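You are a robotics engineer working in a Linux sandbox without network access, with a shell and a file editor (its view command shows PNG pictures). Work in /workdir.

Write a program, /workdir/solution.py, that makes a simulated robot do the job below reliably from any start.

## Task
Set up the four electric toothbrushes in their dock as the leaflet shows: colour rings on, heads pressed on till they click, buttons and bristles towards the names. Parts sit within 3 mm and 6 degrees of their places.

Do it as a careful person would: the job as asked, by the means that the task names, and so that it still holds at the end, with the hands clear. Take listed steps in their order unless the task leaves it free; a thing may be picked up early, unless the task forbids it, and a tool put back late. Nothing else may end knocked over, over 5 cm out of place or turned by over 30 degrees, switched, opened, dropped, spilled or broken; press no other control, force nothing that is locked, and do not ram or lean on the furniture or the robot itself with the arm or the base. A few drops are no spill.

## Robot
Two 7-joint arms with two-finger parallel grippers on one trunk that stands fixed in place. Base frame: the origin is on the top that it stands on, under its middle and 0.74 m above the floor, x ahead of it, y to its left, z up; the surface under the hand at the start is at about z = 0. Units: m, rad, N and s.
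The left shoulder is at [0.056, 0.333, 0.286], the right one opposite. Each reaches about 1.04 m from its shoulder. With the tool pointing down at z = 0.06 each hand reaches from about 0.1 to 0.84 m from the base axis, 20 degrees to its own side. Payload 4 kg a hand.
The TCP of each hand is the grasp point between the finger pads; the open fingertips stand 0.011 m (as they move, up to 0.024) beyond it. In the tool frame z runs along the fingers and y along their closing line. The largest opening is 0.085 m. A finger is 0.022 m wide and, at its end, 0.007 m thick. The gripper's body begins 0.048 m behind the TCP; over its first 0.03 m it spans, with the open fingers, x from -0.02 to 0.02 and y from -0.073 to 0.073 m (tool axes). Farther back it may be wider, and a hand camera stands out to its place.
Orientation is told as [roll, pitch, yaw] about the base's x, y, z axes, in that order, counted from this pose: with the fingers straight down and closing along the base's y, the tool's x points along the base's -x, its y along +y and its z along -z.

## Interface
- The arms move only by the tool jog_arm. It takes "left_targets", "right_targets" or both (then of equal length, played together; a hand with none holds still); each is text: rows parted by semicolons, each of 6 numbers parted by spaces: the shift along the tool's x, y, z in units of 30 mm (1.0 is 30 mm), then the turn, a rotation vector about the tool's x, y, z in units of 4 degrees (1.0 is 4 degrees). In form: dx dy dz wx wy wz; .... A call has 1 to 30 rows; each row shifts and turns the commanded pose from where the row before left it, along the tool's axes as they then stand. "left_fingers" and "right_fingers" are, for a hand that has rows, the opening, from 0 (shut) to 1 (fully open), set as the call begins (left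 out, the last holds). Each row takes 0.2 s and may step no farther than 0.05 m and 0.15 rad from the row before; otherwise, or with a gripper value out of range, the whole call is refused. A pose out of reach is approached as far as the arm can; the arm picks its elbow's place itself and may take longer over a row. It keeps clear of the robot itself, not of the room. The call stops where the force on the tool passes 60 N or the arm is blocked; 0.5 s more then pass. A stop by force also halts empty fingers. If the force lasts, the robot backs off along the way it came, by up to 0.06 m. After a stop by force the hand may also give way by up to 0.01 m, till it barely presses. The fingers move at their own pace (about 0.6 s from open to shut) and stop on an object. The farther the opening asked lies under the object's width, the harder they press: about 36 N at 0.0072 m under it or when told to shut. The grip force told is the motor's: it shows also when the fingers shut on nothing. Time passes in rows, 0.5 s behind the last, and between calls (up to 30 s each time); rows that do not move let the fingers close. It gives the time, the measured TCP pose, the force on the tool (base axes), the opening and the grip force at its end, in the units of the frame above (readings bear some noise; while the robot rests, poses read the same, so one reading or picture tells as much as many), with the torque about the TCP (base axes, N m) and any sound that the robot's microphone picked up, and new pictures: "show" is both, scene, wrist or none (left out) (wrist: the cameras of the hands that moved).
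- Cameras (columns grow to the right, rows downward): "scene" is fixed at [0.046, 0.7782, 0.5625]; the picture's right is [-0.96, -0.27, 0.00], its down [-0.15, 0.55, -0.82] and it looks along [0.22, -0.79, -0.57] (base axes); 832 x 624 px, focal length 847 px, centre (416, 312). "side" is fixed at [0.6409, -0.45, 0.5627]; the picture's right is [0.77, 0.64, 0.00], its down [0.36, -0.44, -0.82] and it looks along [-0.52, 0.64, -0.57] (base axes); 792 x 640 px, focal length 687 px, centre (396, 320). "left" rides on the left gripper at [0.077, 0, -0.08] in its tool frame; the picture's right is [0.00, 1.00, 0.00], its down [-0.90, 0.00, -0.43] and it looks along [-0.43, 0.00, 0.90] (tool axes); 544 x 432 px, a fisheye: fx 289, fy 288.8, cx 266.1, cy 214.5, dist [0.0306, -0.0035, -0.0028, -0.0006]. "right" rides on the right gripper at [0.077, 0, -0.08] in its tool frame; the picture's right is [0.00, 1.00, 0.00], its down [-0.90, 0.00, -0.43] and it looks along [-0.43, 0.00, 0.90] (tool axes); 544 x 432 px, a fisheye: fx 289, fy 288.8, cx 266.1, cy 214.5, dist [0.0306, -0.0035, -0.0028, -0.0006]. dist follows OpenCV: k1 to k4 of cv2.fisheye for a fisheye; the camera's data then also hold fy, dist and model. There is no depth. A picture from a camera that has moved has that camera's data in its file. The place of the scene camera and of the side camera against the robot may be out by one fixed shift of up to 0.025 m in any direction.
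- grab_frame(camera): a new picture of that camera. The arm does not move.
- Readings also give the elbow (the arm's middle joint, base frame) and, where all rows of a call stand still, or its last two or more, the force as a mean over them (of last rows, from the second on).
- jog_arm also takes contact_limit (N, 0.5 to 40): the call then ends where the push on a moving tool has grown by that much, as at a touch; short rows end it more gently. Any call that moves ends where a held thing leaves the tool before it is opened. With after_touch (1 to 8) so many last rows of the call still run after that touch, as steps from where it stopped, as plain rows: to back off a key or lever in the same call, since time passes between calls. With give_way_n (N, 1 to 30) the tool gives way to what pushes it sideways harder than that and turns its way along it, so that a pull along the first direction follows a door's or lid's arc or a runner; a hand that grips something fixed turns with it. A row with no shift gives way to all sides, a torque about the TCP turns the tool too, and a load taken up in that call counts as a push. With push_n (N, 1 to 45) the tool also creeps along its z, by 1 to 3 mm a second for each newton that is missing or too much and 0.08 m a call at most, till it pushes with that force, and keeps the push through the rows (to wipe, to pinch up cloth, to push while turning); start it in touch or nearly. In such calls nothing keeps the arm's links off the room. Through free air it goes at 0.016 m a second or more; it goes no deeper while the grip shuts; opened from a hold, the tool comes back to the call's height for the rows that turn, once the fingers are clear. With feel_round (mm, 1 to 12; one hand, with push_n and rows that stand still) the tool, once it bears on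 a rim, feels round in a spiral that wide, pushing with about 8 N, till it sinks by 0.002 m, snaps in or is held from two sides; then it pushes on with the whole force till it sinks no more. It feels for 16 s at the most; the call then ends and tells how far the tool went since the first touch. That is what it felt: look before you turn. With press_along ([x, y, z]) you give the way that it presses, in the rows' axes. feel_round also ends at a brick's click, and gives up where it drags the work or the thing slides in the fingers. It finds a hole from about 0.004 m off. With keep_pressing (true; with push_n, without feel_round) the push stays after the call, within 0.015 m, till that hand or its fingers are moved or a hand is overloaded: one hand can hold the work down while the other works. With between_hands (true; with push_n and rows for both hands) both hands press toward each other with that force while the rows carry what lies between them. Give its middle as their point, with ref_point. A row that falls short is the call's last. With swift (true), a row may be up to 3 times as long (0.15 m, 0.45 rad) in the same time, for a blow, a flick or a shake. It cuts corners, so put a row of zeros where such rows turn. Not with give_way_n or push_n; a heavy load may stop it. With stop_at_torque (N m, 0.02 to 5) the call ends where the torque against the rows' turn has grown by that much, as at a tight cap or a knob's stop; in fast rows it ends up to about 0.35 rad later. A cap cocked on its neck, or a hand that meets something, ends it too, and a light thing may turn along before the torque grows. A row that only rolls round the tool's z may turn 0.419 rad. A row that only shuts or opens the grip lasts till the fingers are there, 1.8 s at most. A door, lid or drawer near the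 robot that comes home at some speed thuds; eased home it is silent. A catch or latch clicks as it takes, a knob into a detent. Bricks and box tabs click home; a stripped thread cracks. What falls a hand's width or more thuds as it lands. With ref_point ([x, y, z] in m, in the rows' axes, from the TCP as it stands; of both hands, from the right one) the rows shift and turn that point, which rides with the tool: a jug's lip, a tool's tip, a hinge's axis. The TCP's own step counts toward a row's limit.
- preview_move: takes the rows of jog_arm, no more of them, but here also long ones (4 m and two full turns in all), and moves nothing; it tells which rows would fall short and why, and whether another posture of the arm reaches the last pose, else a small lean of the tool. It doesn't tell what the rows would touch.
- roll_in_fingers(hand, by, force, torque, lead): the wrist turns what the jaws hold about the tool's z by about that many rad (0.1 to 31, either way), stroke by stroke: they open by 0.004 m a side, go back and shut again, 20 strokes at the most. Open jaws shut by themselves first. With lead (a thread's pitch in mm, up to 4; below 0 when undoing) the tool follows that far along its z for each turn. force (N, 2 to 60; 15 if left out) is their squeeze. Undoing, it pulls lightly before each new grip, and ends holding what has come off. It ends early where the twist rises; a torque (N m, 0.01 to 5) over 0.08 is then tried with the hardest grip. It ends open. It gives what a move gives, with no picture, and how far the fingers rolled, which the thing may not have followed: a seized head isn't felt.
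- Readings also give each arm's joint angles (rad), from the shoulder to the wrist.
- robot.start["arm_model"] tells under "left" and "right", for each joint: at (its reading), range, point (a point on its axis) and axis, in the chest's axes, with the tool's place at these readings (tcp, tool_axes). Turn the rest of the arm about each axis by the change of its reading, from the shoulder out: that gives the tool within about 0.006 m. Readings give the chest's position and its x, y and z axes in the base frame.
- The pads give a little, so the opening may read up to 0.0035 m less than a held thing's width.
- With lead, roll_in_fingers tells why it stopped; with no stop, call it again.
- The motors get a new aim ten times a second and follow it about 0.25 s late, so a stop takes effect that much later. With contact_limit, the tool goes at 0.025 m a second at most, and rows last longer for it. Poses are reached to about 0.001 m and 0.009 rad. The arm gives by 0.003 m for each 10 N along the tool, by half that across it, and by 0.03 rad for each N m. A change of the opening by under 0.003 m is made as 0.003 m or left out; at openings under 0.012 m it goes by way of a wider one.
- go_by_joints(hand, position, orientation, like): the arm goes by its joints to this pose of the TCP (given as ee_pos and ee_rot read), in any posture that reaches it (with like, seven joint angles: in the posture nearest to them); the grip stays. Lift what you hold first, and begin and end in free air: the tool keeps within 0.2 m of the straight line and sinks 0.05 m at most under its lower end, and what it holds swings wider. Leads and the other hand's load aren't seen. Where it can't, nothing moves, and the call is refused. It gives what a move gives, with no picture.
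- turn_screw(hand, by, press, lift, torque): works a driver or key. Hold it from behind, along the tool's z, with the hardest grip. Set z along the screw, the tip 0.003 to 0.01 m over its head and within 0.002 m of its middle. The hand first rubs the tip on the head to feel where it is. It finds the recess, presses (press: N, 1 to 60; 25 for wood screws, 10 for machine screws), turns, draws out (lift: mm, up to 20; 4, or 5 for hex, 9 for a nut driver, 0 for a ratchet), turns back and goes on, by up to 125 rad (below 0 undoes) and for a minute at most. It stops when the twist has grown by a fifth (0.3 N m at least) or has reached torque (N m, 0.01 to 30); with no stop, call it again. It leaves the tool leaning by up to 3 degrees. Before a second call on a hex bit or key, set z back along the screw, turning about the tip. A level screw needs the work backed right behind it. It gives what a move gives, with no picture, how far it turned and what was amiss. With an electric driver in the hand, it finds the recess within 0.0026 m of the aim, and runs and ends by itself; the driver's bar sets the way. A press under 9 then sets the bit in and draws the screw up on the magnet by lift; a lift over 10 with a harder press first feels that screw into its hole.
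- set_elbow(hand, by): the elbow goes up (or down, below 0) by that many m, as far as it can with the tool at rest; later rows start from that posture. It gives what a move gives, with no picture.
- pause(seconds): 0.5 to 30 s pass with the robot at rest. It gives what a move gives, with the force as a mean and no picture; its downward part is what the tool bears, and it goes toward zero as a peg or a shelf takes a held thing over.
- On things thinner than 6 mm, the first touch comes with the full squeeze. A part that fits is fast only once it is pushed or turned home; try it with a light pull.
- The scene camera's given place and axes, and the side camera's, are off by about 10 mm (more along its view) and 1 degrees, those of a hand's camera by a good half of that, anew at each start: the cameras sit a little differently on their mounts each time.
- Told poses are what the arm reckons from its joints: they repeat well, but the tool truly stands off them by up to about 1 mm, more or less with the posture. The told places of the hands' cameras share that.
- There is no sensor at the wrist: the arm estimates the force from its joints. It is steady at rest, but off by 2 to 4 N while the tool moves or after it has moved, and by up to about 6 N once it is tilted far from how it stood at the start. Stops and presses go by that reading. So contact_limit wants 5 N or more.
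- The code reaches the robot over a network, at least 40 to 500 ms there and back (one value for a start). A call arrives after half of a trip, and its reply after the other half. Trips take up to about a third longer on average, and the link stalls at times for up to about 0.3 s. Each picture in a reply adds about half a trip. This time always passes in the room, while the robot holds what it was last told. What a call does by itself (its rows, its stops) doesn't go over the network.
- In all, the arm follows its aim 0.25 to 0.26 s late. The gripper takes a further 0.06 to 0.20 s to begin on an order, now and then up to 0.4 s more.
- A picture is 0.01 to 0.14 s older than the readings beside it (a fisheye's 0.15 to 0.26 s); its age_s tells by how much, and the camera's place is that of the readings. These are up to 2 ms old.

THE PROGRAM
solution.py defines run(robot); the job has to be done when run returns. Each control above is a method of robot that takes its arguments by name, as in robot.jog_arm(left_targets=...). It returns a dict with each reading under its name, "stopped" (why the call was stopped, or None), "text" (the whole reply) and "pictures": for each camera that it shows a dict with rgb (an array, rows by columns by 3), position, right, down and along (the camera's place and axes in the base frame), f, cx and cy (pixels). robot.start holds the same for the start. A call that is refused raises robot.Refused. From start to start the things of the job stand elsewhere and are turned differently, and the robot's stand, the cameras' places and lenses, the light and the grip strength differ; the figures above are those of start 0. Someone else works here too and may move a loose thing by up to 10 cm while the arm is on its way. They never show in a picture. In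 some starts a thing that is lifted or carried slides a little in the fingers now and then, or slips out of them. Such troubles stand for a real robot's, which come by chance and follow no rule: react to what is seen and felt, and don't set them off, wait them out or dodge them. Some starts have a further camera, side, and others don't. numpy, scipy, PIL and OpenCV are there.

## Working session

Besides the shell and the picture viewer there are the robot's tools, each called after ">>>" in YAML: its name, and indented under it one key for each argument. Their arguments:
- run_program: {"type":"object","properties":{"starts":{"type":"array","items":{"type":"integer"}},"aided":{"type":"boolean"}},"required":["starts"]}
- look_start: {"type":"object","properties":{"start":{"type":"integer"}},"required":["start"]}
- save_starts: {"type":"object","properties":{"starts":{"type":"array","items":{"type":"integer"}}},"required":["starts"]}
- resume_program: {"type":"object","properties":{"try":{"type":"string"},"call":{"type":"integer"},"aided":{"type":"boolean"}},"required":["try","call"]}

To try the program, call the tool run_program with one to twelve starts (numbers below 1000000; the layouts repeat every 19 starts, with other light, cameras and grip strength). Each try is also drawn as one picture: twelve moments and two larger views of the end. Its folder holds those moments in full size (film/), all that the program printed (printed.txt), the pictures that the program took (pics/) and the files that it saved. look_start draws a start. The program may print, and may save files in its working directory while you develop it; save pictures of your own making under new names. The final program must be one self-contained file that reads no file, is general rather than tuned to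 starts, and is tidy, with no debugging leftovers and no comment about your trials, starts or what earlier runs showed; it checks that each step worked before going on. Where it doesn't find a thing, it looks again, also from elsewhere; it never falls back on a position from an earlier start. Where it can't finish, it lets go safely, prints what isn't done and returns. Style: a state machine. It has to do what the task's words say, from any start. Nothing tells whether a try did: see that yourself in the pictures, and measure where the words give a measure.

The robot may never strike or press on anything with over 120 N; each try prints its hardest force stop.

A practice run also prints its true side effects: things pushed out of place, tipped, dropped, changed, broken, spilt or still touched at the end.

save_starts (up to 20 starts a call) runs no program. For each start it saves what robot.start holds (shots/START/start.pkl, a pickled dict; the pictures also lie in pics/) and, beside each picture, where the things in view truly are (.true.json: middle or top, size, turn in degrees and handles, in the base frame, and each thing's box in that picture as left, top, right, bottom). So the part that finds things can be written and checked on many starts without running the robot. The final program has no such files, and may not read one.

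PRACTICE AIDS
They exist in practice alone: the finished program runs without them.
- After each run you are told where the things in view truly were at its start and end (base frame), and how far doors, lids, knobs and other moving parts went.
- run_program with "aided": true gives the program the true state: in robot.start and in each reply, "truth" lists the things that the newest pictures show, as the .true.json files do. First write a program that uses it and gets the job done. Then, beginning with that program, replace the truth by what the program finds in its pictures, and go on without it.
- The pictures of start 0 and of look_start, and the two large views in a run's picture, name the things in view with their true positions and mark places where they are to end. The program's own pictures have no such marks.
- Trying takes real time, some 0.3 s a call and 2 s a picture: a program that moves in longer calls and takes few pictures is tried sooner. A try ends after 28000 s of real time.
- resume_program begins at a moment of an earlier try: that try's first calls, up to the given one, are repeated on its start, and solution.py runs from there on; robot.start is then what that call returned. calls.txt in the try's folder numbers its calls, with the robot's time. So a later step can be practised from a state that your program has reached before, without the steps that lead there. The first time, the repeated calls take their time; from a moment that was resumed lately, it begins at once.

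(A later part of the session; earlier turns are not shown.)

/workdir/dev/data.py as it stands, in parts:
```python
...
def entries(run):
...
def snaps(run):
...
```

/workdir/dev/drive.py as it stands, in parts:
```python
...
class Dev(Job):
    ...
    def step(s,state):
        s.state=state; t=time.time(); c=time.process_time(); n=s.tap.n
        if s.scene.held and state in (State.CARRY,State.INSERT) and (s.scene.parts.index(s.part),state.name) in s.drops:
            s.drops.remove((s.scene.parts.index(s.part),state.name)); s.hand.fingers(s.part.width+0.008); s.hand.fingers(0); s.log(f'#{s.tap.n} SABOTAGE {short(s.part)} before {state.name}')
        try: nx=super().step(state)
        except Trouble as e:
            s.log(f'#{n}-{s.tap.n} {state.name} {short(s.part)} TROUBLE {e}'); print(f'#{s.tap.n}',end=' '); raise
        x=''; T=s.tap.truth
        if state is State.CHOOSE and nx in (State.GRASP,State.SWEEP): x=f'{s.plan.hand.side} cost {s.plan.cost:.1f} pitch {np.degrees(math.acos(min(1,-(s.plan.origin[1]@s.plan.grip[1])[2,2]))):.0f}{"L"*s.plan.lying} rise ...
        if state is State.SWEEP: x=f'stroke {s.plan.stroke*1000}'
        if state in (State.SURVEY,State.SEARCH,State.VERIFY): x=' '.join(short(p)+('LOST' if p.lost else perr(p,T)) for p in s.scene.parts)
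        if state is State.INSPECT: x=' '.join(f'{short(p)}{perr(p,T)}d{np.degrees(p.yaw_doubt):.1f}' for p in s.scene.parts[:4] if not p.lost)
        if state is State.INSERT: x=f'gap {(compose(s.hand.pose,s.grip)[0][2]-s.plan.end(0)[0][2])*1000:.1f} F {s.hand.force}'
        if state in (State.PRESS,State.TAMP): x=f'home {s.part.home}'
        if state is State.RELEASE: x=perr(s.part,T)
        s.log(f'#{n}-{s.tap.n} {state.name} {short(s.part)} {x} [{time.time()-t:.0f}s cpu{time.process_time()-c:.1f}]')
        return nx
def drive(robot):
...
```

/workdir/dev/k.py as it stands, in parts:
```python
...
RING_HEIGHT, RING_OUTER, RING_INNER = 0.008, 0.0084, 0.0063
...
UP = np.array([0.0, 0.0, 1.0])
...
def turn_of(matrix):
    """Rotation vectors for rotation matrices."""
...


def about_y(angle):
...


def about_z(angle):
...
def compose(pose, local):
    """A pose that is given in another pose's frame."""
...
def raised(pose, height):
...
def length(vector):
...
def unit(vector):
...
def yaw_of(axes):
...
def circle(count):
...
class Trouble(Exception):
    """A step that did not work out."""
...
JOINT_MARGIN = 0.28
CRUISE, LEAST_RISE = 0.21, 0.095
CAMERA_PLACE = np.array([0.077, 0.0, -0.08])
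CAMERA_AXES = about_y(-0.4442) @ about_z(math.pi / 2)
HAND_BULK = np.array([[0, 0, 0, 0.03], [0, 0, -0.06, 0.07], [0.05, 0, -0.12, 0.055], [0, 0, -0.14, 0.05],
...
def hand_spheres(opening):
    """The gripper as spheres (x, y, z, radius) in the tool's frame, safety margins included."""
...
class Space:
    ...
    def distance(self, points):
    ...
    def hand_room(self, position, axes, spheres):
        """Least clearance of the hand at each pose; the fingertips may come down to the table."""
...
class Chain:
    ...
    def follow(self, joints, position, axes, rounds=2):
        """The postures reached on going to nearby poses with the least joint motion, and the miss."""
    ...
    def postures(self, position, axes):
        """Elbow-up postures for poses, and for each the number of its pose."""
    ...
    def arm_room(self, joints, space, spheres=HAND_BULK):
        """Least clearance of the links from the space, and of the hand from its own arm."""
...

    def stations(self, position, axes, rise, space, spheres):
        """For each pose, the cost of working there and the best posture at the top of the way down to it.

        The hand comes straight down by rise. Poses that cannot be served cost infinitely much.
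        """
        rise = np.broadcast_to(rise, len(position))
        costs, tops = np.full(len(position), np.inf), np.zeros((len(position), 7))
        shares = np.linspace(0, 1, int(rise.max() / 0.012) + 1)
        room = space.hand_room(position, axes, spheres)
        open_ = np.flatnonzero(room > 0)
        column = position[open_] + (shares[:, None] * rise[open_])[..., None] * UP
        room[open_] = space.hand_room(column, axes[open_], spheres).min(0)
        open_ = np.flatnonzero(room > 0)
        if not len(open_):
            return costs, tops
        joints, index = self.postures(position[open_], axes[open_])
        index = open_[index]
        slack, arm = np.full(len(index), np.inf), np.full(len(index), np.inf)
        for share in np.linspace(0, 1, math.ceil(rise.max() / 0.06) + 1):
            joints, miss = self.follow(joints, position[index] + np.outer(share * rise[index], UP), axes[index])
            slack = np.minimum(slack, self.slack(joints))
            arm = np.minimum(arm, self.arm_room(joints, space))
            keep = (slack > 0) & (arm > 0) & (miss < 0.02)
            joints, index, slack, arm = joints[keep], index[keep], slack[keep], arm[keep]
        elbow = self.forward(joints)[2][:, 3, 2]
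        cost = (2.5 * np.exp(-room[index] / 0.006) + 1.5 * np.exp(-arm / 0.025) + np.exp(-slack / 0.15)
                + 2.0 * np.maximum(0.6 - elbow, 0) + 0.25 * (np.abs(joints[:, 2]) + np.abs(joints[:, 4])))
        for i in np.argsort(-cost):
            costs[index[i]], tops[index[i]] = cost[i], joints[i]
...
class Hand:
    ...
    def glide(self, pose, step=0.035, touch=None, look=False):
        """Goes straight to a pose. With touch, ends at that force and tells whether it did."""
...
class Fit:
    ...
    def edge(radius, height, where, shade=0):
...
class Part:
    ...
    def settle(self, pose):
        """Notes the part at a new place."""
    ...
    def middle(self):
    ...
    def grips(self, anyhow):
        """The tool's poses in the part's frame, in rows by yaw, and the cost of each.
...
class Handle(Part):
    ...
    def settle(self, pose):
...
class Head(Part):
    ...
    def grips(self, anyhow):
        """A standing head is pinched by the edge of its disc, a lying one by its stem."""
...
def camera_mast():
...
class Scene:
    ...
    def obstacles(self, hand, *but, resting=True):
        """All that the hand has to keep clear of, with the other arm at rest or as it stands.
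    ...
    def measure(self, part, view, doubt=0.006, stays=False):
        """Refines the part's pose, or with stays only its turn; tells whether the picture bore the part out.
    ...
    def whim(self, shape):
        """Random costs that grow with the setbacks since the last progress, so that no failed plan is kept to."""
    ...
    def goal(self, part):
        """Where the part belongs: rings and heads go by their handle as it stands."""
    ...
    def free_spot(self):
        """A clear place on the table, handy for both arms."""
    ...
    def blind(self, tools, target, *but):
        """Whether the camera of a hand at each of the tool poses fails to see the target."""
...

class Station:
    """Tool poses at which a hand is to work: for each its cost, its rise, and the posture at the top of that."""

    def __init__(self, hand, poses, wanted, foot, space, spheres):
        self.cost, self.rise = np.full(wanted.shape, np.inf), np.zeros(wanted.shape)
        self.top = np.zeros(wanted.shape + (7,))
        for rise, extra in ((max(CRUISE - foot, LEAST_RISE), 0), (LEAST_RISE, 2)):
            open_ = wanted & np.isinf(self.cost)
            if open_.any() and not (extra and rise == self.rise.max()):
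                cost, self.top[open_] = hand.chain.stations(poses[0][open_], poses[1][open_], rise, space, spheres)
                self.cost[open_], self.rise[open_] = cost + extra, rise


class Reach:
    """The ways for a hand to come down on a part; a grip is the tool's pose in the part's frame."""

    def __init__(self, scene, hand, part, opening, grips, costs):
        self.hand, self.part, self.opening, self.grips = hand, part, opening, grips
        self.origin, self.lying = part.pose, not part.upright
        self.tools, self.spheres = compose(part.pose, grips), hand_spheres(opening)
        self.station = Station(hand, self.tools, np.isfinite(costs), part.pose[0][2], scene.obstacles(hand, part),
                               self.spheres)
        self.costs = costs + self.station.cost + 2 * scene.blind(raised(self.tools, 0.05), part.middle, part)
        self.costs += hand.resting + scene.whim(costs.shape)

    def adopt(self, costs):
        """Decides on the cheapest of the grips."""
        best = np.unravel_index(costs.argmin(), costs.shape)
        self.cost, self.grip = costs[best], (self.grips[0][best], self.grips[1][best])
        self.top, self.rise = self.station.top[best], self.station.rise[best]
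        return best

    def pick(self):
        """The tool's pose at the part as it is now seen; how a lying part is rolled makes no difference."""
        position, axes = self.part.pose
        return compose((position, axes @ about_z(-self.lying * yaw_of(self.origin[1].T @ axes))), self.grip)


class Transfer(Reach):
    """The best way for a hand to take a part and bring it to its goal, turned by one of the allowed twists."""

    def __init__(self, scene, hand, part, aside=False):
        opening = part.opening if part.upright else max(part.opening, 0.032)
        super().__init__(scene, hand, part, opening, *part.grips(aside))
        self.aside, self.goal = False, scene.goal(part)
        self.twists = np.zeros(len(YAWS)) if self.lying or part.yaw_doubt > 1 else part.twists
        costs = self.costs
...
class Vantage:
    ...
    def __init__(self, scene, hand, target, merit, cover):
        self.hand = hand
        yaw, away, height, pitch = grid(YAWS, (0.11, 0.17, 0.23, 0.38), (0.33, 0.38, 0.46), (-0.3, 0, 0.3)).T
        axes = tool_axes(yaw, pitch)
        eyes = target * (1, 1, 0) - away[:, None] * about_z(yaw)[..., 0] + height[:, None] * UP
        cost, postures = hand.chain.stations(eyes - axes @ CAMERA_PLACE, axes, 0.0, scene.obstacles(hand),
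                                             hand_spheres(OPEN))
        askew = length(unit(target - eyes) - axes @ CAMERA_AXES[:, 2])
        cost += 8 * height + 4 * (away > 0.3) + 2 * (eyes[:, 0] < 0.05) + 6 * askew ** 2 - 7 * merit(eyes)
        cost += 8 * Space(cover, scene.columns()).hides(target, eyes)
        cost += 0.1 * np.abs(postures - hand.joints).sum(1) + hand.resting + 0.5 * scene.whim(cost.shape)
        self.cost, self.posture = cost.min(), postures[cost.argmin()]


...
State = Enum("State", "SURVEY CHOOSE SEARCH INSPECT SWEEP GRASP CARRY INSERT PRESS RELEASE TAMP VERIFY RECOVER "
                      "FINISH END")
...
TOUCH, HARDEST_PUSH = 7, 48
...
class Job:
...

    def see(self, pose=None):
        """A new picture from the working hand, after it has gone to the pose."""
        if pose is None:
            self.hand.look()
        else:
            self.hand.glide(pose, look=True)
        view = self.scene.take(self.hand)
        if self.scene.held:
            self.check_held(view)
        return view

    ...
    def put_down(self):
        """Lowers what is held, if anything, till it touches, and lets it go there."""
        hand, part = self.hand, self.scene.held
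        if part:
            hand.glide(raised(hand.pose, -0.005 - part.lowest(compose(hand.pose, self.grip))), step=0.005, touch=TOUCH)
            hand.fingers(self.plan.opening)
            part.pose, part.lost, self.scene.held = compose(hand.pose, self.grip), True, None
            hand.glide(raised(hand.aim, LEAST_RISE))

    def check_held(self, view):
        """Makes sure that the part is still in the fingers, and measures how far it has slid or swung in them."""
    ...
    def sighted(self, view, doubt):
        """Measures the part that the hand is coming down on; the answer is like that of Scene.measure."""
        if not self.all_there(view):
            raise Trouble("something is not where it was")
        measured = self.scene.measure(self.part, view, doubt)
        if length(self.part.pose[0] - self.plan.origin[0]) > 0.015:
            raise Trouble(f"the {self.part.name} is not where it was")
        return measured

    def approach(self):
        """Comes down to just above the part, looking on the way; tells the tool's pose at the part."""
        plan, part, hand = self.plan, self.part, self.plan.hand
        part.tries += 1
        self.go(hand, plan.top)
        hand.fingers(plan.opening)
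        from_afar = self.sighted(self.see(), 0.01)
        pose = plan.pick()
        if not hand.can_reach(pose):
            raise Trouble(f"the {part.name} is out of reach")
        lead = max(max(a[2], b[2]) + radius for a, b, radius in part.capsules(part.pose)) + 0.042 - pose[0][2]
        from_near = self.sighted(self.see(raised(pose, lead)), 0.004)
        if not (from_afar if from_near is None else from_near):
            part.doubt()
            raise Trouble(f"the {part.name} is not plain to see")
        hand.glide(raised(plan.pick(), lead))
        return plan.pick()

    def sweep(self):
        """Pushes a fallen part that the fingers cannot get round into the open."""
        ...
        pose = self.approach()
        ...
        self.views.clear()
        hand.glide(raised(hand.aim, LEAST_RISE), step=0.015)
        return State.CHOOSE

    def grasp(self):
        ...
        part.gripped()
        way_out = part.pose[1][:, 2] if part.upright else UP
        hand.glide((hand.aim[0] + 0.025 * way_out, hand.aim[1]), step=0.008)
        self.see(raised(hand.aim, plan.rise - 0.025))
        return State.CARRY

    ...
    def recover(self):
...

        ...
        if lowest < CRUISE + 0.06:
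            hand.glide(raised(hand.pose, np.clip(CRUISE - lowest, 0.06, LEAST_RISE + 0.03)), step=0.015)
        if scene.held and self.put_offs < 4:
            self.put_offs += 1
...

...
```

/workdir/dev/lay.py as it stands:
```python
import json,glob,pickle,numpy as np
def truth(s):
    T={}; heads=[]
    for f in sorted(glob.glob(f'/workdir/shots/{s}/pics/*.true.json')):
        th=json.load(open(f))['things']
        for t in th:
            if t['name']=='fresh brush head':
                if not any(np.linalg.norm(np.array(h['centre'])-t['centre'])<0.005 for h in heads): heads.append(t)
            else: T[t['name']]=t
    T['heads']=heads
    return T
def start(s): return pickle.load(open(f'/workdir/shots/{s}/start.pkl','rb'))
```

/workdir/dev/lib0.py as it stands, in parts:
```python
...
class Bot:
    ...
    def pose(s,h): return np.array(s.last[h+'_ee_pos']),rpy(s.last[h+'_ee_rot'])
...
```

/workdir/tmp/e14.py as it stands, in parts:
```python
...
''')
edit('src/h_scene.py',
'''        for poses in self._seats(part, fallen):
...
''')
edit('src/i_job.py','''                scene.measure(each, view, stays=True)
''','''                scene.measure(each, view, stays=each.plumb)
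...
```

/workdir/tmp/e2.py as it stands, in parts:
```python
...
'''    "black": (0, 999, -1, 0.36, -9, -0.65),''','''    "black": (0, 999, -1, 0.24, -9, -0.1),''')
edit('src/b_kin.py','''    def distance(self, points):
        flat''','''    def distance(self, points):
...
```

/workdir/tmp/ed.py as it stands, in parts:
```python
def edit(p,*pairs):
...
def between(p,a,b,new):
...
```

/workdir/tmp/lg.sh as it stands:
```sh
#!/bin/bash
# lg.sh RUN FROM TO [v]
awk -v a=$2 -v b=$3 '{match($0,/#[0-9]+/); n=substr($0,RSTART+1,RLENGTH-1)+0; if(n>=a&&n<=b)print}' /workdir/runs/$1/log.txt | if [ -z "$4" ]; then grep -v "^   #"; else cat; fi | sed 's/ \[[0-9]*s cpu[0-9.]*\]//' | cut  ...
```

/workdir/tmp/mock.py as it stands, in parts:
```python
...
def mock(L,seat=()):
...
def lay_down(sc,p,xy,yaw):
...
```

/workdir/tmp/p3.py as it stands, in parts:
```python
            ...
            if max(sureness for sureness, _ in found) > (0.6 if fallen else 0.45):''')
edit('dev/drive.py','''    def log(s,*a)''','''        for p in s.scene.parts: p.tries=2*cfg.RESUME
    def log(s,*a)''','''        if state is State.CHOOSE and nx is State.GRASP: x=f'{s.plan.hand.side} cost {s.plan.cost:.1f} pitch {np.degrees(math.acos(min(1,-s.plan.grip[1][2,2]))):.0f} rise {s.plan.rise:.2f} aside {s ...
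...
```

```bash
cd /workdir/tmp && export OPENBLAS_NUM_THREADS=1 && cat > a1.py <<'E'
"""cost of the nominal plans in each layout, with jitter"""
from mock import *
rng=np.random.default_rng(0)
for L in eval(sys.argv[1]):
    out=[]
    for kind in range(3):
        sc=mock(L,range(4*kind))
        for i in range(4*kind,4*kind+4):
            p=sc.parts[i]
            if p.pose is None: out.append('  -  '); continue
            c=[Transfer(sc,h,p).cost for h in sc.hands]
            out.append(f'{c[0]:.1f}/{c[1]:.1f}')
        out.append('|')
    print(L,*out,flush=True)
E
time python3 a1.py "range(19)"
```

```text
0 5.3/inf 2.8/3.4 11.1/5.8 5.3/4.4 | 1.6/4.2 2.2/1.5 2.1/2.4 2.8/1.2 | 3.2/3.6 3.4/3.9 3.6/4.0 3.8/4.0 |
1 6.9/3.2 3.0/1.8 4.9/2.1 4.5/7.3 | 1.9/1.9 2.6/2.2 3.3/6.1 2.8/1.8 | 3.1/3.8 3.3/4.1 3.6/4.5 3.8/4.8 |
2 1.8/2.4 1.9/3.2 2.4/2.3 3.4/1.6 | 2.0/2.1 3.4/4.8 5.0/1.7 8.6/1.2 | inf/3.4 inf/3.3 inf/3.2 inf/3.2 |
3 18.0/3.7 2.2/1.7 4.1/1.7 3.5/3.5 | 2.0/2.2 1.9/1.2 2.1/2.2 2.4/1.8 | 3.4/inf 3.4/inf 4.0/inf inf/inf |
4 6.9/3.8 2.1/1.8 15.9/2.9 6.0/1.9 | 1.1/1.6 1.3/1.9 2.4/inf 2.3/3.5 | 3.0/4.1 3.3/4.2 3.8/4.0 5.6/3.7 |
5 6.5/inf 3.8/2.0 8.6/7.2 3.5/3.3 | inf/inf 4.6/2.0 2.8/3.7 5.1/2.4 | 5.3/inf 4.7/5.9 4.2/4.0 3.3/5.3 |
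6 3.0/inf 1.7/3.5 3.5/6.7 3.0/2.5 | inf/2.3 3.0/2.3 5.5/1.9 3.1/1.1 | 7.3/3.6 inf/3.2 inf/3.0 inf/3.0 |
7 15.6/inf 5.5/4.9 5.4/5.8 5.0/10.6 | 3.3/1.3 2.8/3.5 2.2/1.5 2.0/1.6 | 4.4/4.2 4.1/inf 3.7/inf 3.2/inf |
8 1.8/4.5 1.6/2.9 5.0/8.3 1.7/2.7 | inf/2.8 4.7/2.0 inf/1.5 inf/1.3 | inf/4.1 inf/3.4 inf/3.1 inf/2.9 |
9 12.1/2.9 1.8/1.8 3.1/1.3 3.2/1.6 | 2.7/8.8 2.2/1.4 1.5/1.7 3.0/2.2 | 3.6/4.4 5.3/4.5 6.0/4.6 inf/4.6 |
10 3.6/2.8 4.0/1.7 18.0/4.0 7.1/inf | 5.2/1.9 2.3/1.3 2.6/3.5 4.7/1.3 | 3.9/4.1 3.5/4.8 3.3/4.9 3.2/5.4 |
11 6.5/3.6 2.2/1.7 4.1/1.6 3.3/2.2 | 2.0/inf 1.3/2.5 2.8/2.6 2.1/2.5 | 3.1/inf 3.1/inf 3.3/inf 4.1/inf |
12 2.0/1.3 2.0/1.7 1.6/3.2 1.5/2.2 | 1.7/3.0 1.3/2.4 2.0/4.2 2.8/1.2 | inf/4.1 inf/3.6 7.7/3.3 inf/2.9 |
13 11.0/2.3 4.2/1.8 inf/inf 6.5/2.3 | 1.1/2.3 4.9/3.9 1.6/3.2 2.0/1.2 | 3.3/inf 3.2/inf 3.4/inf inf/inf |
14 2.8/inf 1.8/2.2 10.3/5.9 3.6/3.4 | 1.7/3.9 6.8/1.5 4.3/1.3 2.3/2.7 | inf/3.1 inf/3.1 inf/3.1 inf/3.2 |
15 5.0/2.9 2.1/2.0 6.0/2.5 2.5/4.4 | 1.8/4.2 1.4/1.2 3.0/4.5 1.3/1.8 | 2.9/4.2 3.1/4.7 3.2/4.9 3.5/5.1 |
16 3.9/2.8 2.8/2.0 13.4/10.1 1.4/10.0 | 2.6/inf 1.9/4.6 2.1/1.3 1.4/4.1 | 3.3/3.3 3.3/3.9 3.3/4.2 3.0/4.1 |
17 3.3/inf 2.0/3.9 1.7/5.8 1.4/6.3 | 3.8/4.2 2.3/2.4 4.2/2.2 4.3/2.0 | inf/3.9 inf/3.7 inf/3.3 inf/3.1 |
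18 1.8/4.3 2.2/3.7 1.8/2.1 2.3/2.2 | 2.8/2.2 7.0/1.8 inf/1.3 inf/1.1 | inf/3.7 inf/3.3 inf/3.0 inf/2.9 |
real	3m1.554s
user	2m55.155s
sys	0m5.861s
```

```bash
cd /workdir/tmp && export OPENBLAS_NUM_THREADS=1 && cat > a2.py <<'E'
from mock import *
L=int(sys.argv[1]); i=int(sys.argv[2])
sc=mock(L,range(4*(i//4))); p=sc.parts[i]
print(p.pose[0]*1000,[h.chain.foot*1000 for h in sc.hands],sc.dock[0]*1000,np.degrees(yaw_of(sc.dock[1])),sc.holder[0]*1000)
for h in sc.hands:
    g,c=p.grips(False); T=compose(p.pose,g); sp=hand_spheres(p.opening); space=sc.obstacles(h,p)
    ok=np.isfinite(c)
    room=space.hand_room(T[0],T[1],sp); 
    col=T[0]+np.linspace(0,0.095,9)[:,None,None,None]*UP
    room2=space.hand_room(col,T[1],sp).min(0)
    print(h.side,'usable',ok.sum(),'room>0',(ok&(room>0)).sum(),'col',(ok&(room2>0)).sum(),'best',np.sort(room2[ok])[::-1][:10]*1000)
    idx=np.argwhere(ok&(room2>-0.004))
    for a,b in idx:
        q,ix=h.chain.postures(T[0][a,b][None],T[1][a,b][None])
        print('  yaw',np.degrees(YAWS[a]),'pitch',np.degrees(STEEP_PITCHES[b]),'room %.1f %.1f'%(room[a,b]*1000,room2[a,b]*1000),'n',len(q),'arm',(h.chain.arm_room(q,space).max()*1000).round() if len(q) else None)
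    R=Reach(sc,h,p,p.opening,g,c); print('reach',np.isfinite(R.costs).sum())
E
python3 a2.py 5 4; ls ../shots/5/pics; ls ../runs/028_start81/pics | head -3
```

```text
[70. 39.  0.] [array([ 60. , 330.1,   0. ]), array([  60. , -329.9,    0. ])] [191. 235.   0.] -84.0 [201.  -5.   0.]
left usable 216 room>0 16 col 2 best [ 1.7  1.7 -0.5 -0.5 -0.9 -1.9 -2.3 -2.3 -3.7 -4.8]
  yaw 0.0 pitch -14.999999999999998 room -2.3 -2.3 n 0 arm None
  yaw 0.0 pitch -29.999999999999996 room 9.0 -0.5 n 0 arm None
  yaw 0.0 pitch -45.0 room 11.0 1.7 n 0 arm None
  yaw 14.999999999999998 pitch -45.0 room 8.1 -3.7 n 0 arm None
  yaw 14.999999999999998 pitch -59.99999999999999 room -0.9 -0.9 n 0 arm None
  yaw 180.0 pitch 14.999999999999998 room -2.3 -2.3 n 0 arm None
  yaw 180.0 pitch 29.999999999999996 room 8.2 -0.5 n 0 arm None
  yaw 180.0 pitch 45.0 room 4.5 1.7 n 0 arm None
  yaw 345.0 pitch -29.999999999999996 room 7.8 -1.9 n 0 arm None
reach 0
right usable 216 room>0 12 col 2 best [ 1.7  1.7 -0.5 -0.5 -1.9 -2.3 -2.3 -4.8 -4.8 -5.3]
  yaw 0.0 pitch -14.999999999999998 room -2.3 -2.3 n 22 arm 66.0
  yaw 0.0 pitch -29.999999999999996 room 9.0 -0.5 n 16 arm 1.0
  yaw 0.0 pitch -45.0 room 11.0 1.7 n 8 arm -25.0
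  yaw 180.0 pitch 14.999999999999998 room -2.3 -2.3 n 23 arm 66.0
  yaw 180.0 pitch 29.999999999999996 room 8.2 -0.5 n 17 arm 1.0
  yaw 180.0 pitch 45.0 room 4.5 1.7 n 9 arm -25.0
  yaw 345.0 pitch -29.999999999999996 room 7.8 -1.9 n 14 arm 36.0
reach 0
000_left.json
000_left.png
000_left.true.json
000_right.json
000_right.png
000_right.true.json
000_scene.json
000_scene.png
000_scene.true.json
000_side.json
000_side.png
000_side.true.json
000_left.json
000_left.png
000_right.json
```

View /workdir/shots/5/pics/000_side.png

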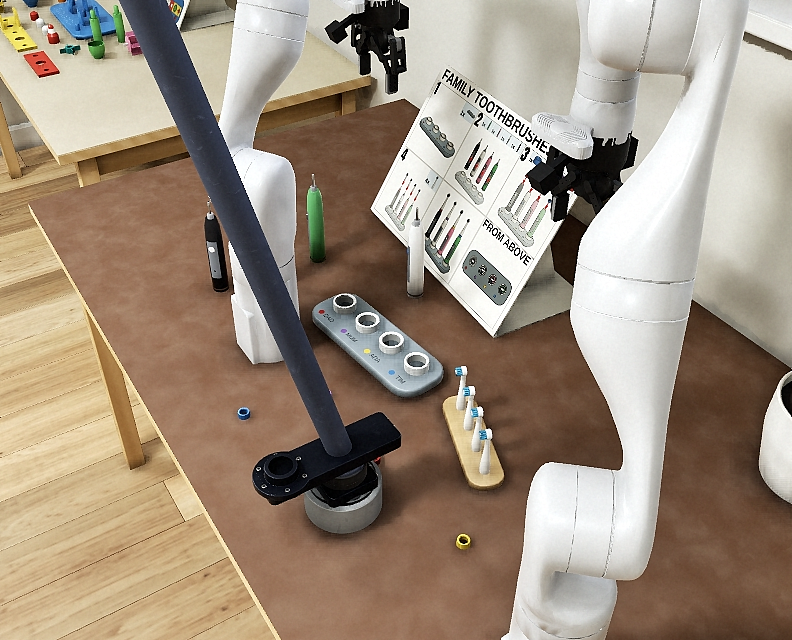

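```bash
cd /workdir && ls runs | tr '\n' ' '; for r in runs/*_start24 runs/*_start43 runs/*_start62; do echo $r; grep -h "Ri0" $r/log.txt | grep -v "SURVEY\|SEARCH" | head -8 | cut -c1-150; done
```

```text
002_start0 003_start0 004_start9 005_start9 006_start9 007_start0 007_start13 007_start2 008_start20 008_start22 008_start23 008_start24 008_start25 008_start26 008_start27 008_start28 008_start29 008_start30 008_start31 008_start33 009_start9 010_start9 011_start9 012_start2 012_start9 013_start1 013_start2 013_start9 014_start40 014_start41 014_start42 014_start43 014_start44 014_start47 015_start44 015_start45 015_start46 015_start48 015_start49 015_start50 015_start51 015_start52 016_start45 016_start51 016_start53 016_start54 016_start55 016_start56 016_start60 016_start61 016_start62 016_start63 017_start64 017_start65 017_start66 017_start67 017_start68 017_start69 018_start70 018_start71 019_start65 020_start65 021_start65 022_start65 023_start65 024_start71 024_start72 024_start73 024_start74 024_start75 024_start76 025_start73 026_start73 027_start76 028_start77 028_start78 028_start79 028_start80 028_start81 runs/008_start24
runs/014_start43
runs/016_start62
#373-373 CHOOSE Ri0 right cost 4.7 pitch 30 rise 0.21 aside False [0s cpu0.1]
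   #376 measure Ri0 True (1,-1,-0) d0.0
   #378 measure Ri0 True (1,-3,-0) d0.0
   #381 measure Ri0 True (-0,-2,-0) d0.0
#373-385 GRASP Ri0  [17s cpu0.4]
#385-386 CARRY Ri0 TROUBLE stopped (right hand): the held thing left the tool; the commanded pose is now the measured one
#386-389 RECOVER Ri0  [2s cpu0.0]
#389-389 CHOOSE Ri0  [0s cpu0.0]grep: runs/008_start24/log.txt: No such file or directory
```

```bash
cd /workdir/tmp && export OPENBLAS_NUM_THREADS=1 && cat ed.py && cat > e20.py <<'E'
from ed import *
edit('src/b_kin.py',
'''CRUISE, LEAST_RISE = 0.21, 0.095
''','''CRUISE, LEAST_RISE = 0.21, 0.095
WAYS_UP = UP + 0.35 * np.concatenate([[0 * UP], circle(6)])
''',
'''    def stations(self, position, axes, rise, space, spheres):
        """For each pose, the cost of working there and the best posture at the top of the way down to it.

        The hand comes straight down by rise. Poses that cannot be served cost infinitely much.
        """
        rise = np.broadcast_to(rise, len(position))
        costs, tops = np.full(len(position), np.inf), np.zeros((len(position), 7))
        shares = np.linspace(0, 1, int(rise.max() / 0.012) + 1)
''','''    def stations(self, position, axes, lift, space, spheres):
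        """For each pose, the cost of working there and the best posture at the top of the way down to it.

        That top is shifted from the pose by lift. Poses that cannot be served cost infinitely much.
        """
        costs, tops = np.full(len(position), np.inf), np.zeros((len(position), 7))
''',
'''        column = position[open_] + (shares[:, None] * rise[open_])[..., None] * UP
''','''        column = position[open_] + np.linspace(0, lift, int(lift[2] / 0.012) + 1)[:, None]
''',
'''        for share in np.linspace(0, 1, math.ceil(rise.max() / 0.06) + 1):
            joints, miss = self.follow(joints, position[index] + np.outer(share * rise[index], UP), axes[index])
''','''        for shift in np.linspace(0, lift, math.ceil(lift[2] / 0.06) + 1):
            joints, miss = self.follow(joints, position[index] + shift, axes[index])
''')
between('src/h_scene.py','class Station:','class Transfer(Reach):','''class Station:
    """Tool poses at which a hand is to work: for each its cost, its way up, and the posture at the top of that.

    The way up is plumb, or else along one of the slants.
    """

    def __init__(self, hand, poses, wanted, foot, space, spheres, slants=()):
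        self.cost, self.lift = np.full(wanted.shape, np.inf), np.zeros(wanted.shape + (3,))
        self.top = np.zeros(wanted.shape + (7,))
        rises = {max(CRUISE - foot, LEAST_RISE): 0}
        rises.setdefault(LEAST_RISE, 2)
        for rise, extra in rises.items():
            for way in (UP, *slants):
                open_ = np.argwhere(wanted & (self.cost > extra + 3))
                cost, top = hand.chain.stations(*(each[tuple(open_.T)] for each in poses), rise * way, space, spheres)
                cost += extra + 0.5 * (way is not UP)
                better = cost < self.cost[tuple(open_.T)]
                index = tuple(open_[better].T)
                self.cost[index], self.top[index], self.lift[index] = cost[better], top[better], rise * way


class Reach:
    """The ways for a hand to come down on a part; a grip is the tool's pose in the part's frame."""

    def __init__(self, scene, hand, part, opening, grips, costs):
        self.hand, self.part, self.opening, self.grips = hand, part, opening, grips
        self.origin, self.lying = part.pose, not part.upright
        self.tools, self.spheres = compose(part.pose, grips), hand_spheres(opening)
        overhung = part.middle[2] < 0.02 and camera_mast().distance(part.middle + 0.06 * UP) < 0.05
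        self.station = Station(hand, self.tools, np.isfinite(costs), part.pose[0][2], scene.obstacles(hand, part),
                               self.spheres, WAYS_UP[1:] if overhung else ())
        self.costs = costs + self.station.cost + 2 * scene.blind(raised(self.tools, 0.05), part.middle, part)
        self.costs += hand.resting + scene.whim(costs.shape)

    def adopt(self, costs):
        """Decides on the cheapest of the grips."""
        best = np.unravel_index(costs.argmin(), costs.shape)
        self.cost, self.grip = costs[best], (self.grips[0][best], self.grips[1][best])
        self.top, self.lift = self.station.top[best], self.station.lift[best]
        return best

    def pick(self, height=0.0):
        """The tool's pose at the part as it is now seen, or that high on the way up from there.

        How a lying part is rolled makes no difference, nor which way round a ring stands on its edge.
        """
        position, axes = self.part.pose
        if isinstance(self.part, Ring) and axes[:, 2] @ self.origin[1][:, 2] < 0:
            position, axes = position + RING_HEIGHT * axes[:, 2], axes @ about_y(math.pi)
        axes = axes @ about_z(-self.lying * yaw_of(self.origin[1].T @ axes))
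        return compose((position + height * self.lift / self.lift[2], axes), self.grip)


''')
edit('src/h_scene.py',"axes, 0.0, scene.obstacles(hand),","axes, 0 * UP, scene.obstacles(hand),")
edit('src/i_job.py',
'''        measured = self.scene.measure(self.part, view, doubt)
        if length(self.part.pose[0] - self.plan.origin[0]) > 0.015:
            raise Trouble(f"the {self.part.name} is not where it was")
''','''        measured = self.scene.measure(self.part, view, doubt)
        (position, axes), planned = self.plan.pick(), compose(self.plan.origin, self.plan.grip)
        if length(position - planned[0]) > 0.015 or length(turn_of(axes @ planned[1].T)) > 0.45:
            raise Trouble(f"the {self.part.name} is not as it was")
''',
'''        from_near = self.sighted(self.see(raised(pose, lead)), 0.004)
''','''        from_near = self.sighted(self.see(plan.pick(lead)), 0.004)
''',
'''        hand.glide(raised(plan.pick(), lead))
''','''        hand.glide(plan.pick(lead))
''',
'''        hand.glide(raised(hand.aim, LEAST_RISE), step=0.015)
        return State.CHOOSE
''','''        self.rise(LEAST_RISE)
        return State.CHOOSE
''',
'''        pose = plan.pick()
        hand.glide(raised(pose, touched * (hand.pose[0][2] + 0.003 - pose[0][2])), step=0.005)
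''','''        hand.glide(plan.pick(touched * (hand.pose[0][2] + 0.003 - plan.pick()[0][2])), step=0.005, touch=2 * TOUCH)
''',
'''        way_out = part.pose[1][:, 2] if part.upright else UP
        hand.glide((hand.aim[0] + 0.025 * way_out, hand.aim[1]), step=0.008)
        self.see(raised(hand.aim, plan.rise - 0.025))
''','''        top = hand.aim[0] + plan.lift, hand.aim[1]
        way_out = unit(plan.lift) if plan.lying or isinstance(part, Ring) else part.pose[1][:, 2]
        hand.glide((hand.aim[0] + 0.025 * way_out, hand.aim[1]), step=0.008)
        self.see(top)
''',
'''    def see(self, pose=None):
''','''    def rise(self, height):
        """Draws the working hand up, at a slant if something hangs over it."""
        position, axes = self.hand.pose
        columns = position + np.linspace(0.2, 1, 8)[:, None, None] * height * WAYS_UP
        room = self.scene.screens.hand_room(columns, axes, hand_spheres(self.hand.opening)).min(0)
        self.hand.glide((position + height * WAYS_UP[np.minimum(room, 0).argmax()], axes), step=0.015)

    def see(self, pose=None):
''',
'''            hand.glide(raised(hand.pose, np.clip(CRUISE - lowest, 0.06, LEAST_RISE + 0.03)), step=0.015)
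''','''            self.rise(np.clip(CRUISE - lowest, 0.06, LEAST_RISE + 0.03))
''',
'''            hand.glide(raised(hand.aim, LEAST_RISE))

''','''            self.rise(LEAST_RISE)

''')
edit('dev/drive.py',"rise {s.plan.rise:.2f}","rise {s.plan.lift[2]:.2f}{'S'*int(abs(s.plan.lift[0])>0)}".replace("'S'",'"S"'))
E
python3 e20.py && cd .. && cat src/*.py > dev/k.py && cd tmp && time python3 a1.py "[5,3,13]"
```

```text
def edit(p,*pairs):
    p='/workdir/'+p; s=open(p).read()
    for a,b in zip(pairs[::2],pairs[1::2]):
        assert s.count(a)==1,(p,a,s.count(a)); s=s.replace(a,b)
    open(p,'w').write(s)
def between(p,a,b,new):
    p='/workdir/'+p; s=open(p).read(); i=s.index(a); j=s.index(b,i) if b else len(s); open(p,'w').write(s[:i]+new+s[j:])
5 6.5/inf 3.8/2.0 8.6/7.2 3.5/3.3 | inf/4.9 4.6/2.0 2.8/3.7 5.1/2.4 | 5.3/inf 4.7/5.9 4.2/4.0 3.3/5.3 |
3 18.0/3.7 2.2/1.7 4.1/1.7 3.5/3.5 | 2.0/2.2 1.9/1.2 2.1/2.2 2.4/1.8 | 3.4/inf 3.4/inf 4.0/inf inf/inf |
13 11.0/2.3 4.2/1.8 inf/inf 6.5/2.3 | 1.1/2.3 4.9/3.9 1.6/3.2 2.0/1.2 | 3.3/inf 3.2/inf 3.4/inf inf/inf |
real	0m29.348s
user	0m27.773s
sys	0m1.545s
```

```bash
cd /workdir/tmp && W=170 ./sum.sh 028_start77 300 760 | cut -c1-300 | head -40; cat z8.py | head -30; grep -n "def scene_at" -A22 *.py ../dev/*.py | head -40
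```

```text
#301-301 Ri3 right c2.0 p6 ; gap -0.0; REL (-0,-0,-0)
#322-322 He0 left c3.6 p0 ; gap 13.6; PRESS True; REL (-0,0,0,0°)
#358-358 He1 left c0.8 p0 ; gap 13.9; PRESS True; REL (-0,0,-1,-0°)
#391-391 He2 left c2.5 p0 ; #404-407 INSERT He2 TROUBLE the head of the pink brush has left the fingers
#409-414 SEARCH He2
#414-414 He3 left c1.2 p0 ; gap 12.7; PRESS True; REL (-1,1,-1,-1°)
#445-445 He2 left c5.3 p30L ; #445-454 SWEEP He2 stroke [-12.6 -87.1   0. ]
#454-459 SEARCH He2
#459-459 He2 left c4.5 p30L ; #459-468 SWEEP He2 stroke [ -6.7 -87.7   0. ]
#468-473 SEARCH He2
#473-473 He2 left c4.3 p30L ; #473-482 SWEEP He2 stroke [ -3.3 -87.9   0. ]
#482-487 SEARCH He2
#487-487 He2 left c2.3 p13L ASIDE; gap 1.8; REL (1,1,6,94°,tilt90/89)
#508-511 SEARCH He2
#511-511 He2 left c0.2 p1L ASIDE; gap -0.7; REL (-1,-2,7,91°,tilt90/90)
#532-535 SEARCH He2
#535-535 He2 left c0.1 p2L ASIDE; gap 0.6; REL (0,0,6,93°,tilt90/89)
#556-559 SEARCH He2
#559-559 He2 left c0.2 p1L ASIDE; gap -1.0; REL (-1,-2,7,90°,tilt90/91)
#580-583 SEARCH He2
#583-583 He2 left c0.1 p2L ASIDE; gap -1.8; REL (-0,1,7,92°,tilt90/91)
#604-607 SEARCH He2
#607-607 He2 left c0.2 p1L ASIDE; gap -1.0; REL (-0,1,7,92°,tilt90/90)
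#628-631 SEARCH He2
"""believed vs true places of a kind: z8.py RUN a b lo hi name"""
from old import *
run,a,b,lo,hi,name=sys.argv[1],*map(int,sys.argv[2:6]),sys.argv[6]; S=snaps(run); last=None
for n,nm,kw,o in entries(run):
    if a<=n<=b and n in S and isinstance(o,dict):
        st=S[n]; bel=' '.join(f"{i%4}{'?' if d['lost'] else ''}"+str((1000*(d['pose'][0]+(0.069,0.004,0.0385)[i//4]*d['pose'][1][:,2])).astype(int).tolist()).replace(' ','') for i,d in enumerate(st['parts']) if lo<=i<hi and d['pose'] is not None)
        tr_=' '.join(str([int(x*1000) for x in t['centre']]).replace(' ','') for t in o.get('truth') or [] if name in t['name'])
        print(n,st['state'][:3],st['part'],bel if bel!=last else '"','|',tr_); last=bel
../dev/data.py:77:def scene_at(H,v):
../dev/data.py-78-    sc=k.Scene(list(H.values())); st=v.st; sc.dock,sc.holder=st['dock'],st['holder']
../dev/data.py-79-    for p,d in zip(sc.parts,st['parts']): p.__dict__.update({a:(b.copy() if isinstance(b,np.ndarray) else b) for a,b in d.items() if a not in('probes','lying_probes','telltale','views')})
../dev/data.py-80-    if st['held'] is not None:
../dev/data.py-81-        sc.held=sc.parts[st['held']]; sc.held.pose=k.compose(v.tool,st['grip'])
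../dev/data.py-82-    return sc
../dev/data.py-83-def true_pose(v,name):
../dev/data.py-84-    for t in v.truth:
../dev/data.py-85-        if t['name']==name: return pose_of(t,t['foot_top_z'][0])
../dev/data.py-86-
../dev/data.py-87-def recal(H,S):
../dev/data.py-88-    for h in H.values(): h.mount=np.zeros(3),np.eye(3); k.sight_fingers([v for v in S if v.hand is h])
../dev/data.py-89-    return k.find_dock(S,None,True)
../dev/data.py-90-def survey_views(run):
../dev/data.py-91-    H,V=views(run); V=V[:12] if len(V)<40 else V
../dev/data.py-92-    for v in V:
../dev/data.py-93-        v.arms=k.Space()
../dev/data.py-94-        for l in v.robot: v.arms.add_capsule(*l)
../dev/data.py-95-        v.screen(k.Space(v.arms,k.camera_mast()))
../dev/data.py-96-    return H,V
```

```bash
cd /workdir/tmp && export OPENBLAS_NUM_THREADS=1 && cat > a3.py <<'E'
"""can a lying head in the open be brought to each handle, with 0/1/2 neighbours on"""
from mock import *
rng=np.random.default_rng(0)
for L in eval(sys.argv[1]):
    out=[]
    for slot,on in ((0,[]),(0,[1]),(1,[]),(1,[0]),(1,[2]),(1,[0,2]),(2,[]),(2,[1]),(2,[3]),(2,[1,3]),(3,[]),(3,[2])):
        sc=mock(L,[*range(8),*[8+o for o in on]])
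        for q in sc.parts[8:]:
            if q.lost: q.settle((compose(sc.holder,(PEGS[0],np.eye(3)))[0],sc.holder[1]))
        p=sc.parts[8+slot]; sc.held=p; spot=sc.free_spot()[0]; sc.held=None
        lay_down(sc,p,spot[:2],rng.uniform(0,6.28))
        c=min(Transfer(sc,h,p).cost for h in sc.hands)
        out.append(f"{slot}{''.join(map(str,on)):_<2}:{c:4.1f}")
    print(f'{L:2}',*out,flush=True)
E
(python3 a3.py "range(0,19,2)" > o1.txt &  python3 a3.py "range(1,19,2)" > o2.txt; wait); sort -n o1.txt o2.txt
```

```text
 0 0__: 3.7 01_: 4.8 1__: 4.3 10_: 4.4 12_: 3.8 102: 3.8 2__: 4.2 21_: 4.6 23_: 4.6 213: 4.1 3__: 3.9 32_: 4.9
 1 0__: 3.9 01_: 4.8 1__: 4.9 10_: 5.6 12_: 4.0 102: 5.4 2__: 4.8 21_: 5.3 23_: 4.9 213: 7.3 3__: 3.9 32_: inf
 2 0__: 4.1 01_: 5.1 1__: 4.8 10_: 5.0 12_: 4.0 102: 4.5 2__: 4.0 21_: 4.0 23_: 6.1 213: 5.0 3__: 4.1 32_: 4.9
 3 0__: 4.5 01_: 4.7 1__: 4.0 10_: 3.8 12_: 4.6 102: 7.6 2__: 5.0 21_: 7.0 23_: 5.2 213: 4.7 3__: 3.9 32_: 4.7
 4 0__: 4.3 01_: 4.1 1__: 4.2 10_: 4.3 12_: 3.8 102: 4.6 2__: 3.7 21_: 5.0 23_: 3.7 213: 4.2 3__: 4.8 32_: 5.0
 5 0__: 4.7 01_: 6.4 1__: 4.8 10_: 4.6 12_: 4.6 102: 4.5 2__: 4.4 21_: 5.3 23_: 5.0 213: 5.4 3__: 4.3 32_: 4.3
 6 0__: 5.0 01_: 4.1 1__: 3.8 10_: 4.2 12_: 4.1 102: 4.2 2__: 4.0 21_: 3.9 23_: 4.1 213: 4.3 3__: 4.2 32_: 4.1
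 7 0__: 4.0 01_: 5.4 1__: 4.1 10_: 4.4 12_: 4.5 102: 5.5 2__: 4.2 21_: 4.4 23_: 4.5 213: 4.2 3__: 4.5 32_: 3.9
 8 0__: 4.6 01_: 5.5 1__: 5.1 10_: 4.3 12_: 4.9 102: 4.5 2__: 3.9 21_: 4.3 23_: 4.4 213: 5.1 3__: 4.2 32_: 4.2
 9 0__: 3.9 01_: 5.3 1__: 4.8 10_: 4.3 12_: 4.9 102: 4.4 2__: 4.2 21_: 4.3 23_: 4.1 213: 4.8 3__: 4.4 32_: 3.7
10 0__: 5.8 01_: 4.9 1__: 5.8 10_: 6.4 12_: 5.3 102: 4.1 2__: 4.8 21_: 5.1 23_: 6.1 213: 5.8 3__: 4.8 32_: 4.5
11 0__: 4.6 01_: 5.0 1__: 4.3 10_: 6.9 12_: 5.8 102: 5.8 2__: 8.1 21_: 4.7 23_: 5.7 213: 5.0 3__: 5.8 32_: 6.0
12 0__: 4.2 01_: 4.2 1__: 5.3 10_: 4.8 12_: 5.2 102: 5.2 2__: 4.1 21_: 4.5 23_: 5.6 213: inf 3__: 5.2 32_: 5.3
13 0__: 4.0 01_: 3.8 1__: 4.7 10_: 5.2 12_: 6.5 102: 5.4 2__: 3.8 21_: 4.0 23_: inf 213: 5.3 3__: 4.5 32_: 5.7
14 0__: 4.3 01_: 4.6 1__: 4.4 10_: 3.8 12_: 3.9 102: 5.9 2__: 3.6 21_: 3.8 23_: 4.3 213: 5.9 3__: 3.8 32_: 3.6
15 0__: 4.9 01_: 4.7 1__: 4.6 10_: 4.3 12_: 4.8 102: 5.5 2__: 4.3 21_: 4.6 23_: 4.8 213: 3.9 3__: 4.7 32_: 4.6
16 0__: 4.0 01_: 4.7 1__: 4.6 10_: 4.3 12_: 5.6 102: 6.0 2__: 4.4 21_: 4.8 23_: 6.1 213: 7.1 3__: 5.1 32_: 4.8
17 0__: 4.6 01_: 4.1 1__: 4.0 10_: 5.0 12_: 5.1 102: 8.7 2__: 4.9 21_: 4.0 23_: 4.7 213: 6.3 3__: 4.5 32_: 3.9
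18 0__: 4.4 01_: 5.1 1__: 4.2 10_: 4.3 12_: 4.6 102: 4.3 2__: 4.7 21_: 4.8 23_: 4.0 213: 4.3 3__: 4.3 32_: 4.3
```

```bash
cd /workdir/tmp && export OPENBLAS_NUM_THREADS=1 && cat > a4.py <<'E'
from mock import *
S=snaps('028_start77'); n=min(k for k in S if k>=535); st=S[n]; d=st['parts'][10]; print(n,d['pose'][0]*1000,d['pose'][1][:,2]*100,[ (i,q['lost']) for i,q in enumerate(st['parts']) if q['lost']])
sc=mock(1,[*range(8),8,9,11]); print(sc.dock[0]*1000,st['dock'][0]*1000)
p=sc.parts[10]; mid=d['pose'][0]+0.0385*d['pose'][1][:,2]
def info(h):
    pl=Transfer(sc,h,p); tools=compose(pl.goal,pl.grips); sp=pl.spheres
    place=Station(h,tools,np.full(pl.costs.shape,True),pl.goal[0][2],sc.obstacles(h,p,sc.parts[2]),sp)
    return f'{h.side} {pl.cost:.1f} pick',np.isfinite(pl.costs).any(0).astype(int),'place',np.isfinite(place.cost).sum(0)
p.settle(d['pose'])
for h in sc.hands: print(*info(h))
for yaw in range(0,360,45):
    lay_down(sc,p,mid[:2],np.radians(yaw)); print(yaw,[round(Transfer(sc,h,p).cost,1) for h in sc.hands])
E
python3 a4.py
```

```text
535 [349.  -92.8  13.9] [ 54.7 -83.7  -0.5] [(10, True)]
[180. 149.   0.] [180.  148.5  -0.6]
left inf pick [0 0 0 0 0 0 0 0 1 0 1 0 1 1 1 1 1 1 1 1] place [0 0 0 0 0 0 0 0 0 0 0 0 0 0 0 0 0 0 0 0]
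right inf pick [1 1 1 1 1 1 1 1 1 1 1 1 1 1 1 1 1 1 1 1] place [0 0 0 0 0 0 0 0 0 0 0 0 0 0 0 0 0 0 0 0]
0 [np.float64(inf), np.float64(inf)]
45 [np.float64(inf), np.float64(inf)]
90 [np.float64(7.4), np.float64(6.9)]
135 [np.float64(7.6), np.float64(7.1)]
180 [np.float64(6.9), np.float64(inf)]
225 [np.float64(7.4), np.float64(inf)]
270 [np.float64(inf), np.float64(inf)]
315 [np.float64(inf), np.float64(6.5)]
```

```bash
cd /workdir/tmp && export OPENBLAS_NUM_THREADS=1 && W=170 ./sum.sh 028_start79 440 900 | cut -c1-260 | head -30; cat > a5.py <<'E'
from old import *
last=None
for n,nm,kw,o in entries('028_start79'):
    if n>=440 and isinstance(o,dict):
        t=[t for t in o.get('truth') or [] if 'white tooth' in t['name']]
        if t:
            s=(round(t[0]['yaw']/3),)
            if s!=last: print(n,nm,t[0]['centre'],t[0]['yaw'],t[0]['tilt'])
            last=s
E
python3 a5.py
```

```text
REL (1,1,-0)
#444-444 He1 left c3.3 p0 ; #461-464 INSERT He1 TROUBLE the head of the white brush has left the fingers
#466-478 SEARCH He1 He1(1,-0,0,-85°,tilt90/9
#478-478 He1 right c4.7 p35L ; gap 14.6; REL (1,-3,1,-1°)
#505-505 He2 left c4.3 p0 ; gap 12.4; PRESS True; REL (-0,2,-1,-3°)
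#541-541 He3 left c0.4 p0 ; gap 11.9; PRESS True; REL (0,-0,-1,2°)
#573-573 He0 right c4.8 p60 ASIDE; gap -1.1; REL (-2,-1,5,1°)
#598-603 SEARCH He0 He0(0,-0,0,-7°)
#603-603 He0 right c0.8 p0 ; gap 12.6; PRESS True; REL (0,-1,-0,2°)
#635-635 He1 right c0.5 p0 ; gap 6.4; PRESS False; REL (-0,-0,5,1°)
TAMP True; #693-696 VERIFY He1; 
440 jog_arm [0.251, 0.097, 0.105] -92.0 0
648 go_by_joints [0.252, 0.097, 0.105] -8.0 0
```

```bash
cd /workdir/tmp && export OPENBLAS_NUM_THREADS=1 && cat > a5.py <<'E'
from old import *
for n,nm,kw,o in entries('028_start79'):
    if (488<=n<=506 or 636<=n<=696) and isinstance(o,dict):
        t=[t for t in o.get('truth') or [] if 'white tooth' in t['name']]
        h=[t for t in o.get('truth') or [] if 'fresh' in t['name'] and abs(t['centre'][0]-0.251)+abs(t['centre'][1]-0.097)<0.02]
        f=lambda t:(np.array(t[0]['centre'])*1000,t[0]['yaw'],t[0]['tilt']) if t else ''
        print(n,nm[:3],np.array(o['right_ee_pos'])*1000,np.degrees(o['right_ee_rot']).round(),round(o['right_width']*1000,1),np.array(o['right_force']).round(),*f(t),*f(h),[l for l in o['text'].splitlines() if l.startswith('heard')] or '')
E
python3 a5.py | awk 'NR>6 && NR<50' | cut -c1-190; grep -n "^#6[3-9]" ../runs/028_start79/log.txt | cut -c1-120
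```

```text
494 go_ [390.4 234.  266.7] [  6. -32. -17.] 12.7 [ 0. -3.  0.] [251.  97. 105.] -92.0 0 
495 go_ [335.2 207.2 243.4] [  2.  -2. -21.] 12.7 [ 1. -1.  0.] [251.  97. 105.] -92.0 0 
496 go_ [302.7 150.5 251.3] [ -3.  19. -22.] 12.7 [-0.  2. -2.] [251.  97. 105.] -92.0 0 
497 go_ [273.   91.6 285.6] [ -0.  55. -19.] 12.7 [-1.  3. -2.] [251.  97. 105.] -92.0 0 [252. 101. 300.] 165.0 0 
498 jog [272.9  91.7 285.4] [ -0.  55. -19.] 12.7 [-1.  3. -2.] [251.  97. 105.] -92.0 0 [252. 101. 300.] 165.0 0 
250:#632-635 RELEASE He0 (0,-1,-0,2°) [6s cpu0.1]
251:#635-635 CHOOSE He1 right cost 0.5 pitch 0 rise 0.10 aside False [0s cpu0.1]
256:#635-647 GRASP He1  [22s cpu1.5]
257:#647-648 CARRY He1  [9s cpu0.0]
260:#648-653 INSERT He1 gap 6.4 F [0.8 0.4 0.5] [18s cpu0.8]
261:#653-668 PRESS He1 home False [68s cpu0.1]
262:#668-671 RELEASE He1 (-0,-0,5,1°) [7s cpu0.1]
263:#671-671 CHOOSE He1  [0s cpu0.0]
264:#671-693 TAMP He1 home True [93s cpu0.5]
265:#693-693 CHOOSE He1  [0s cpu0.0]
266:#693-696 VERIFY He1 Ha0(0,-1,-1,-0°) Ha1(-0,-1,-1,-85°) Ha2(-1,1,-1,-0°) Ha3(1,-0,-1,-1°) Ri0(0,1,-1) Ri1(-1,-0,-1) 
267:#696-698 FINISH He1  [4s cpu0.0]Traceback (most recent call last):
  File "/workdir/tmp/a5.py", line 7, in <module>
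    print(n,nm[:3],np.array(o['right_ee_pos'])*1000,np.degrees(o['right_ee_rot']).round(),round(o['right_width']*1000,1),np.array(o['right_force']).round(),*f(t),*f(h),[l for l in o['text'].splitlines() if l.startswith('heard')] or '')
                            ~^^^^^^^^^^^^^^^^
KeyError: 'right_ee_pos'
```

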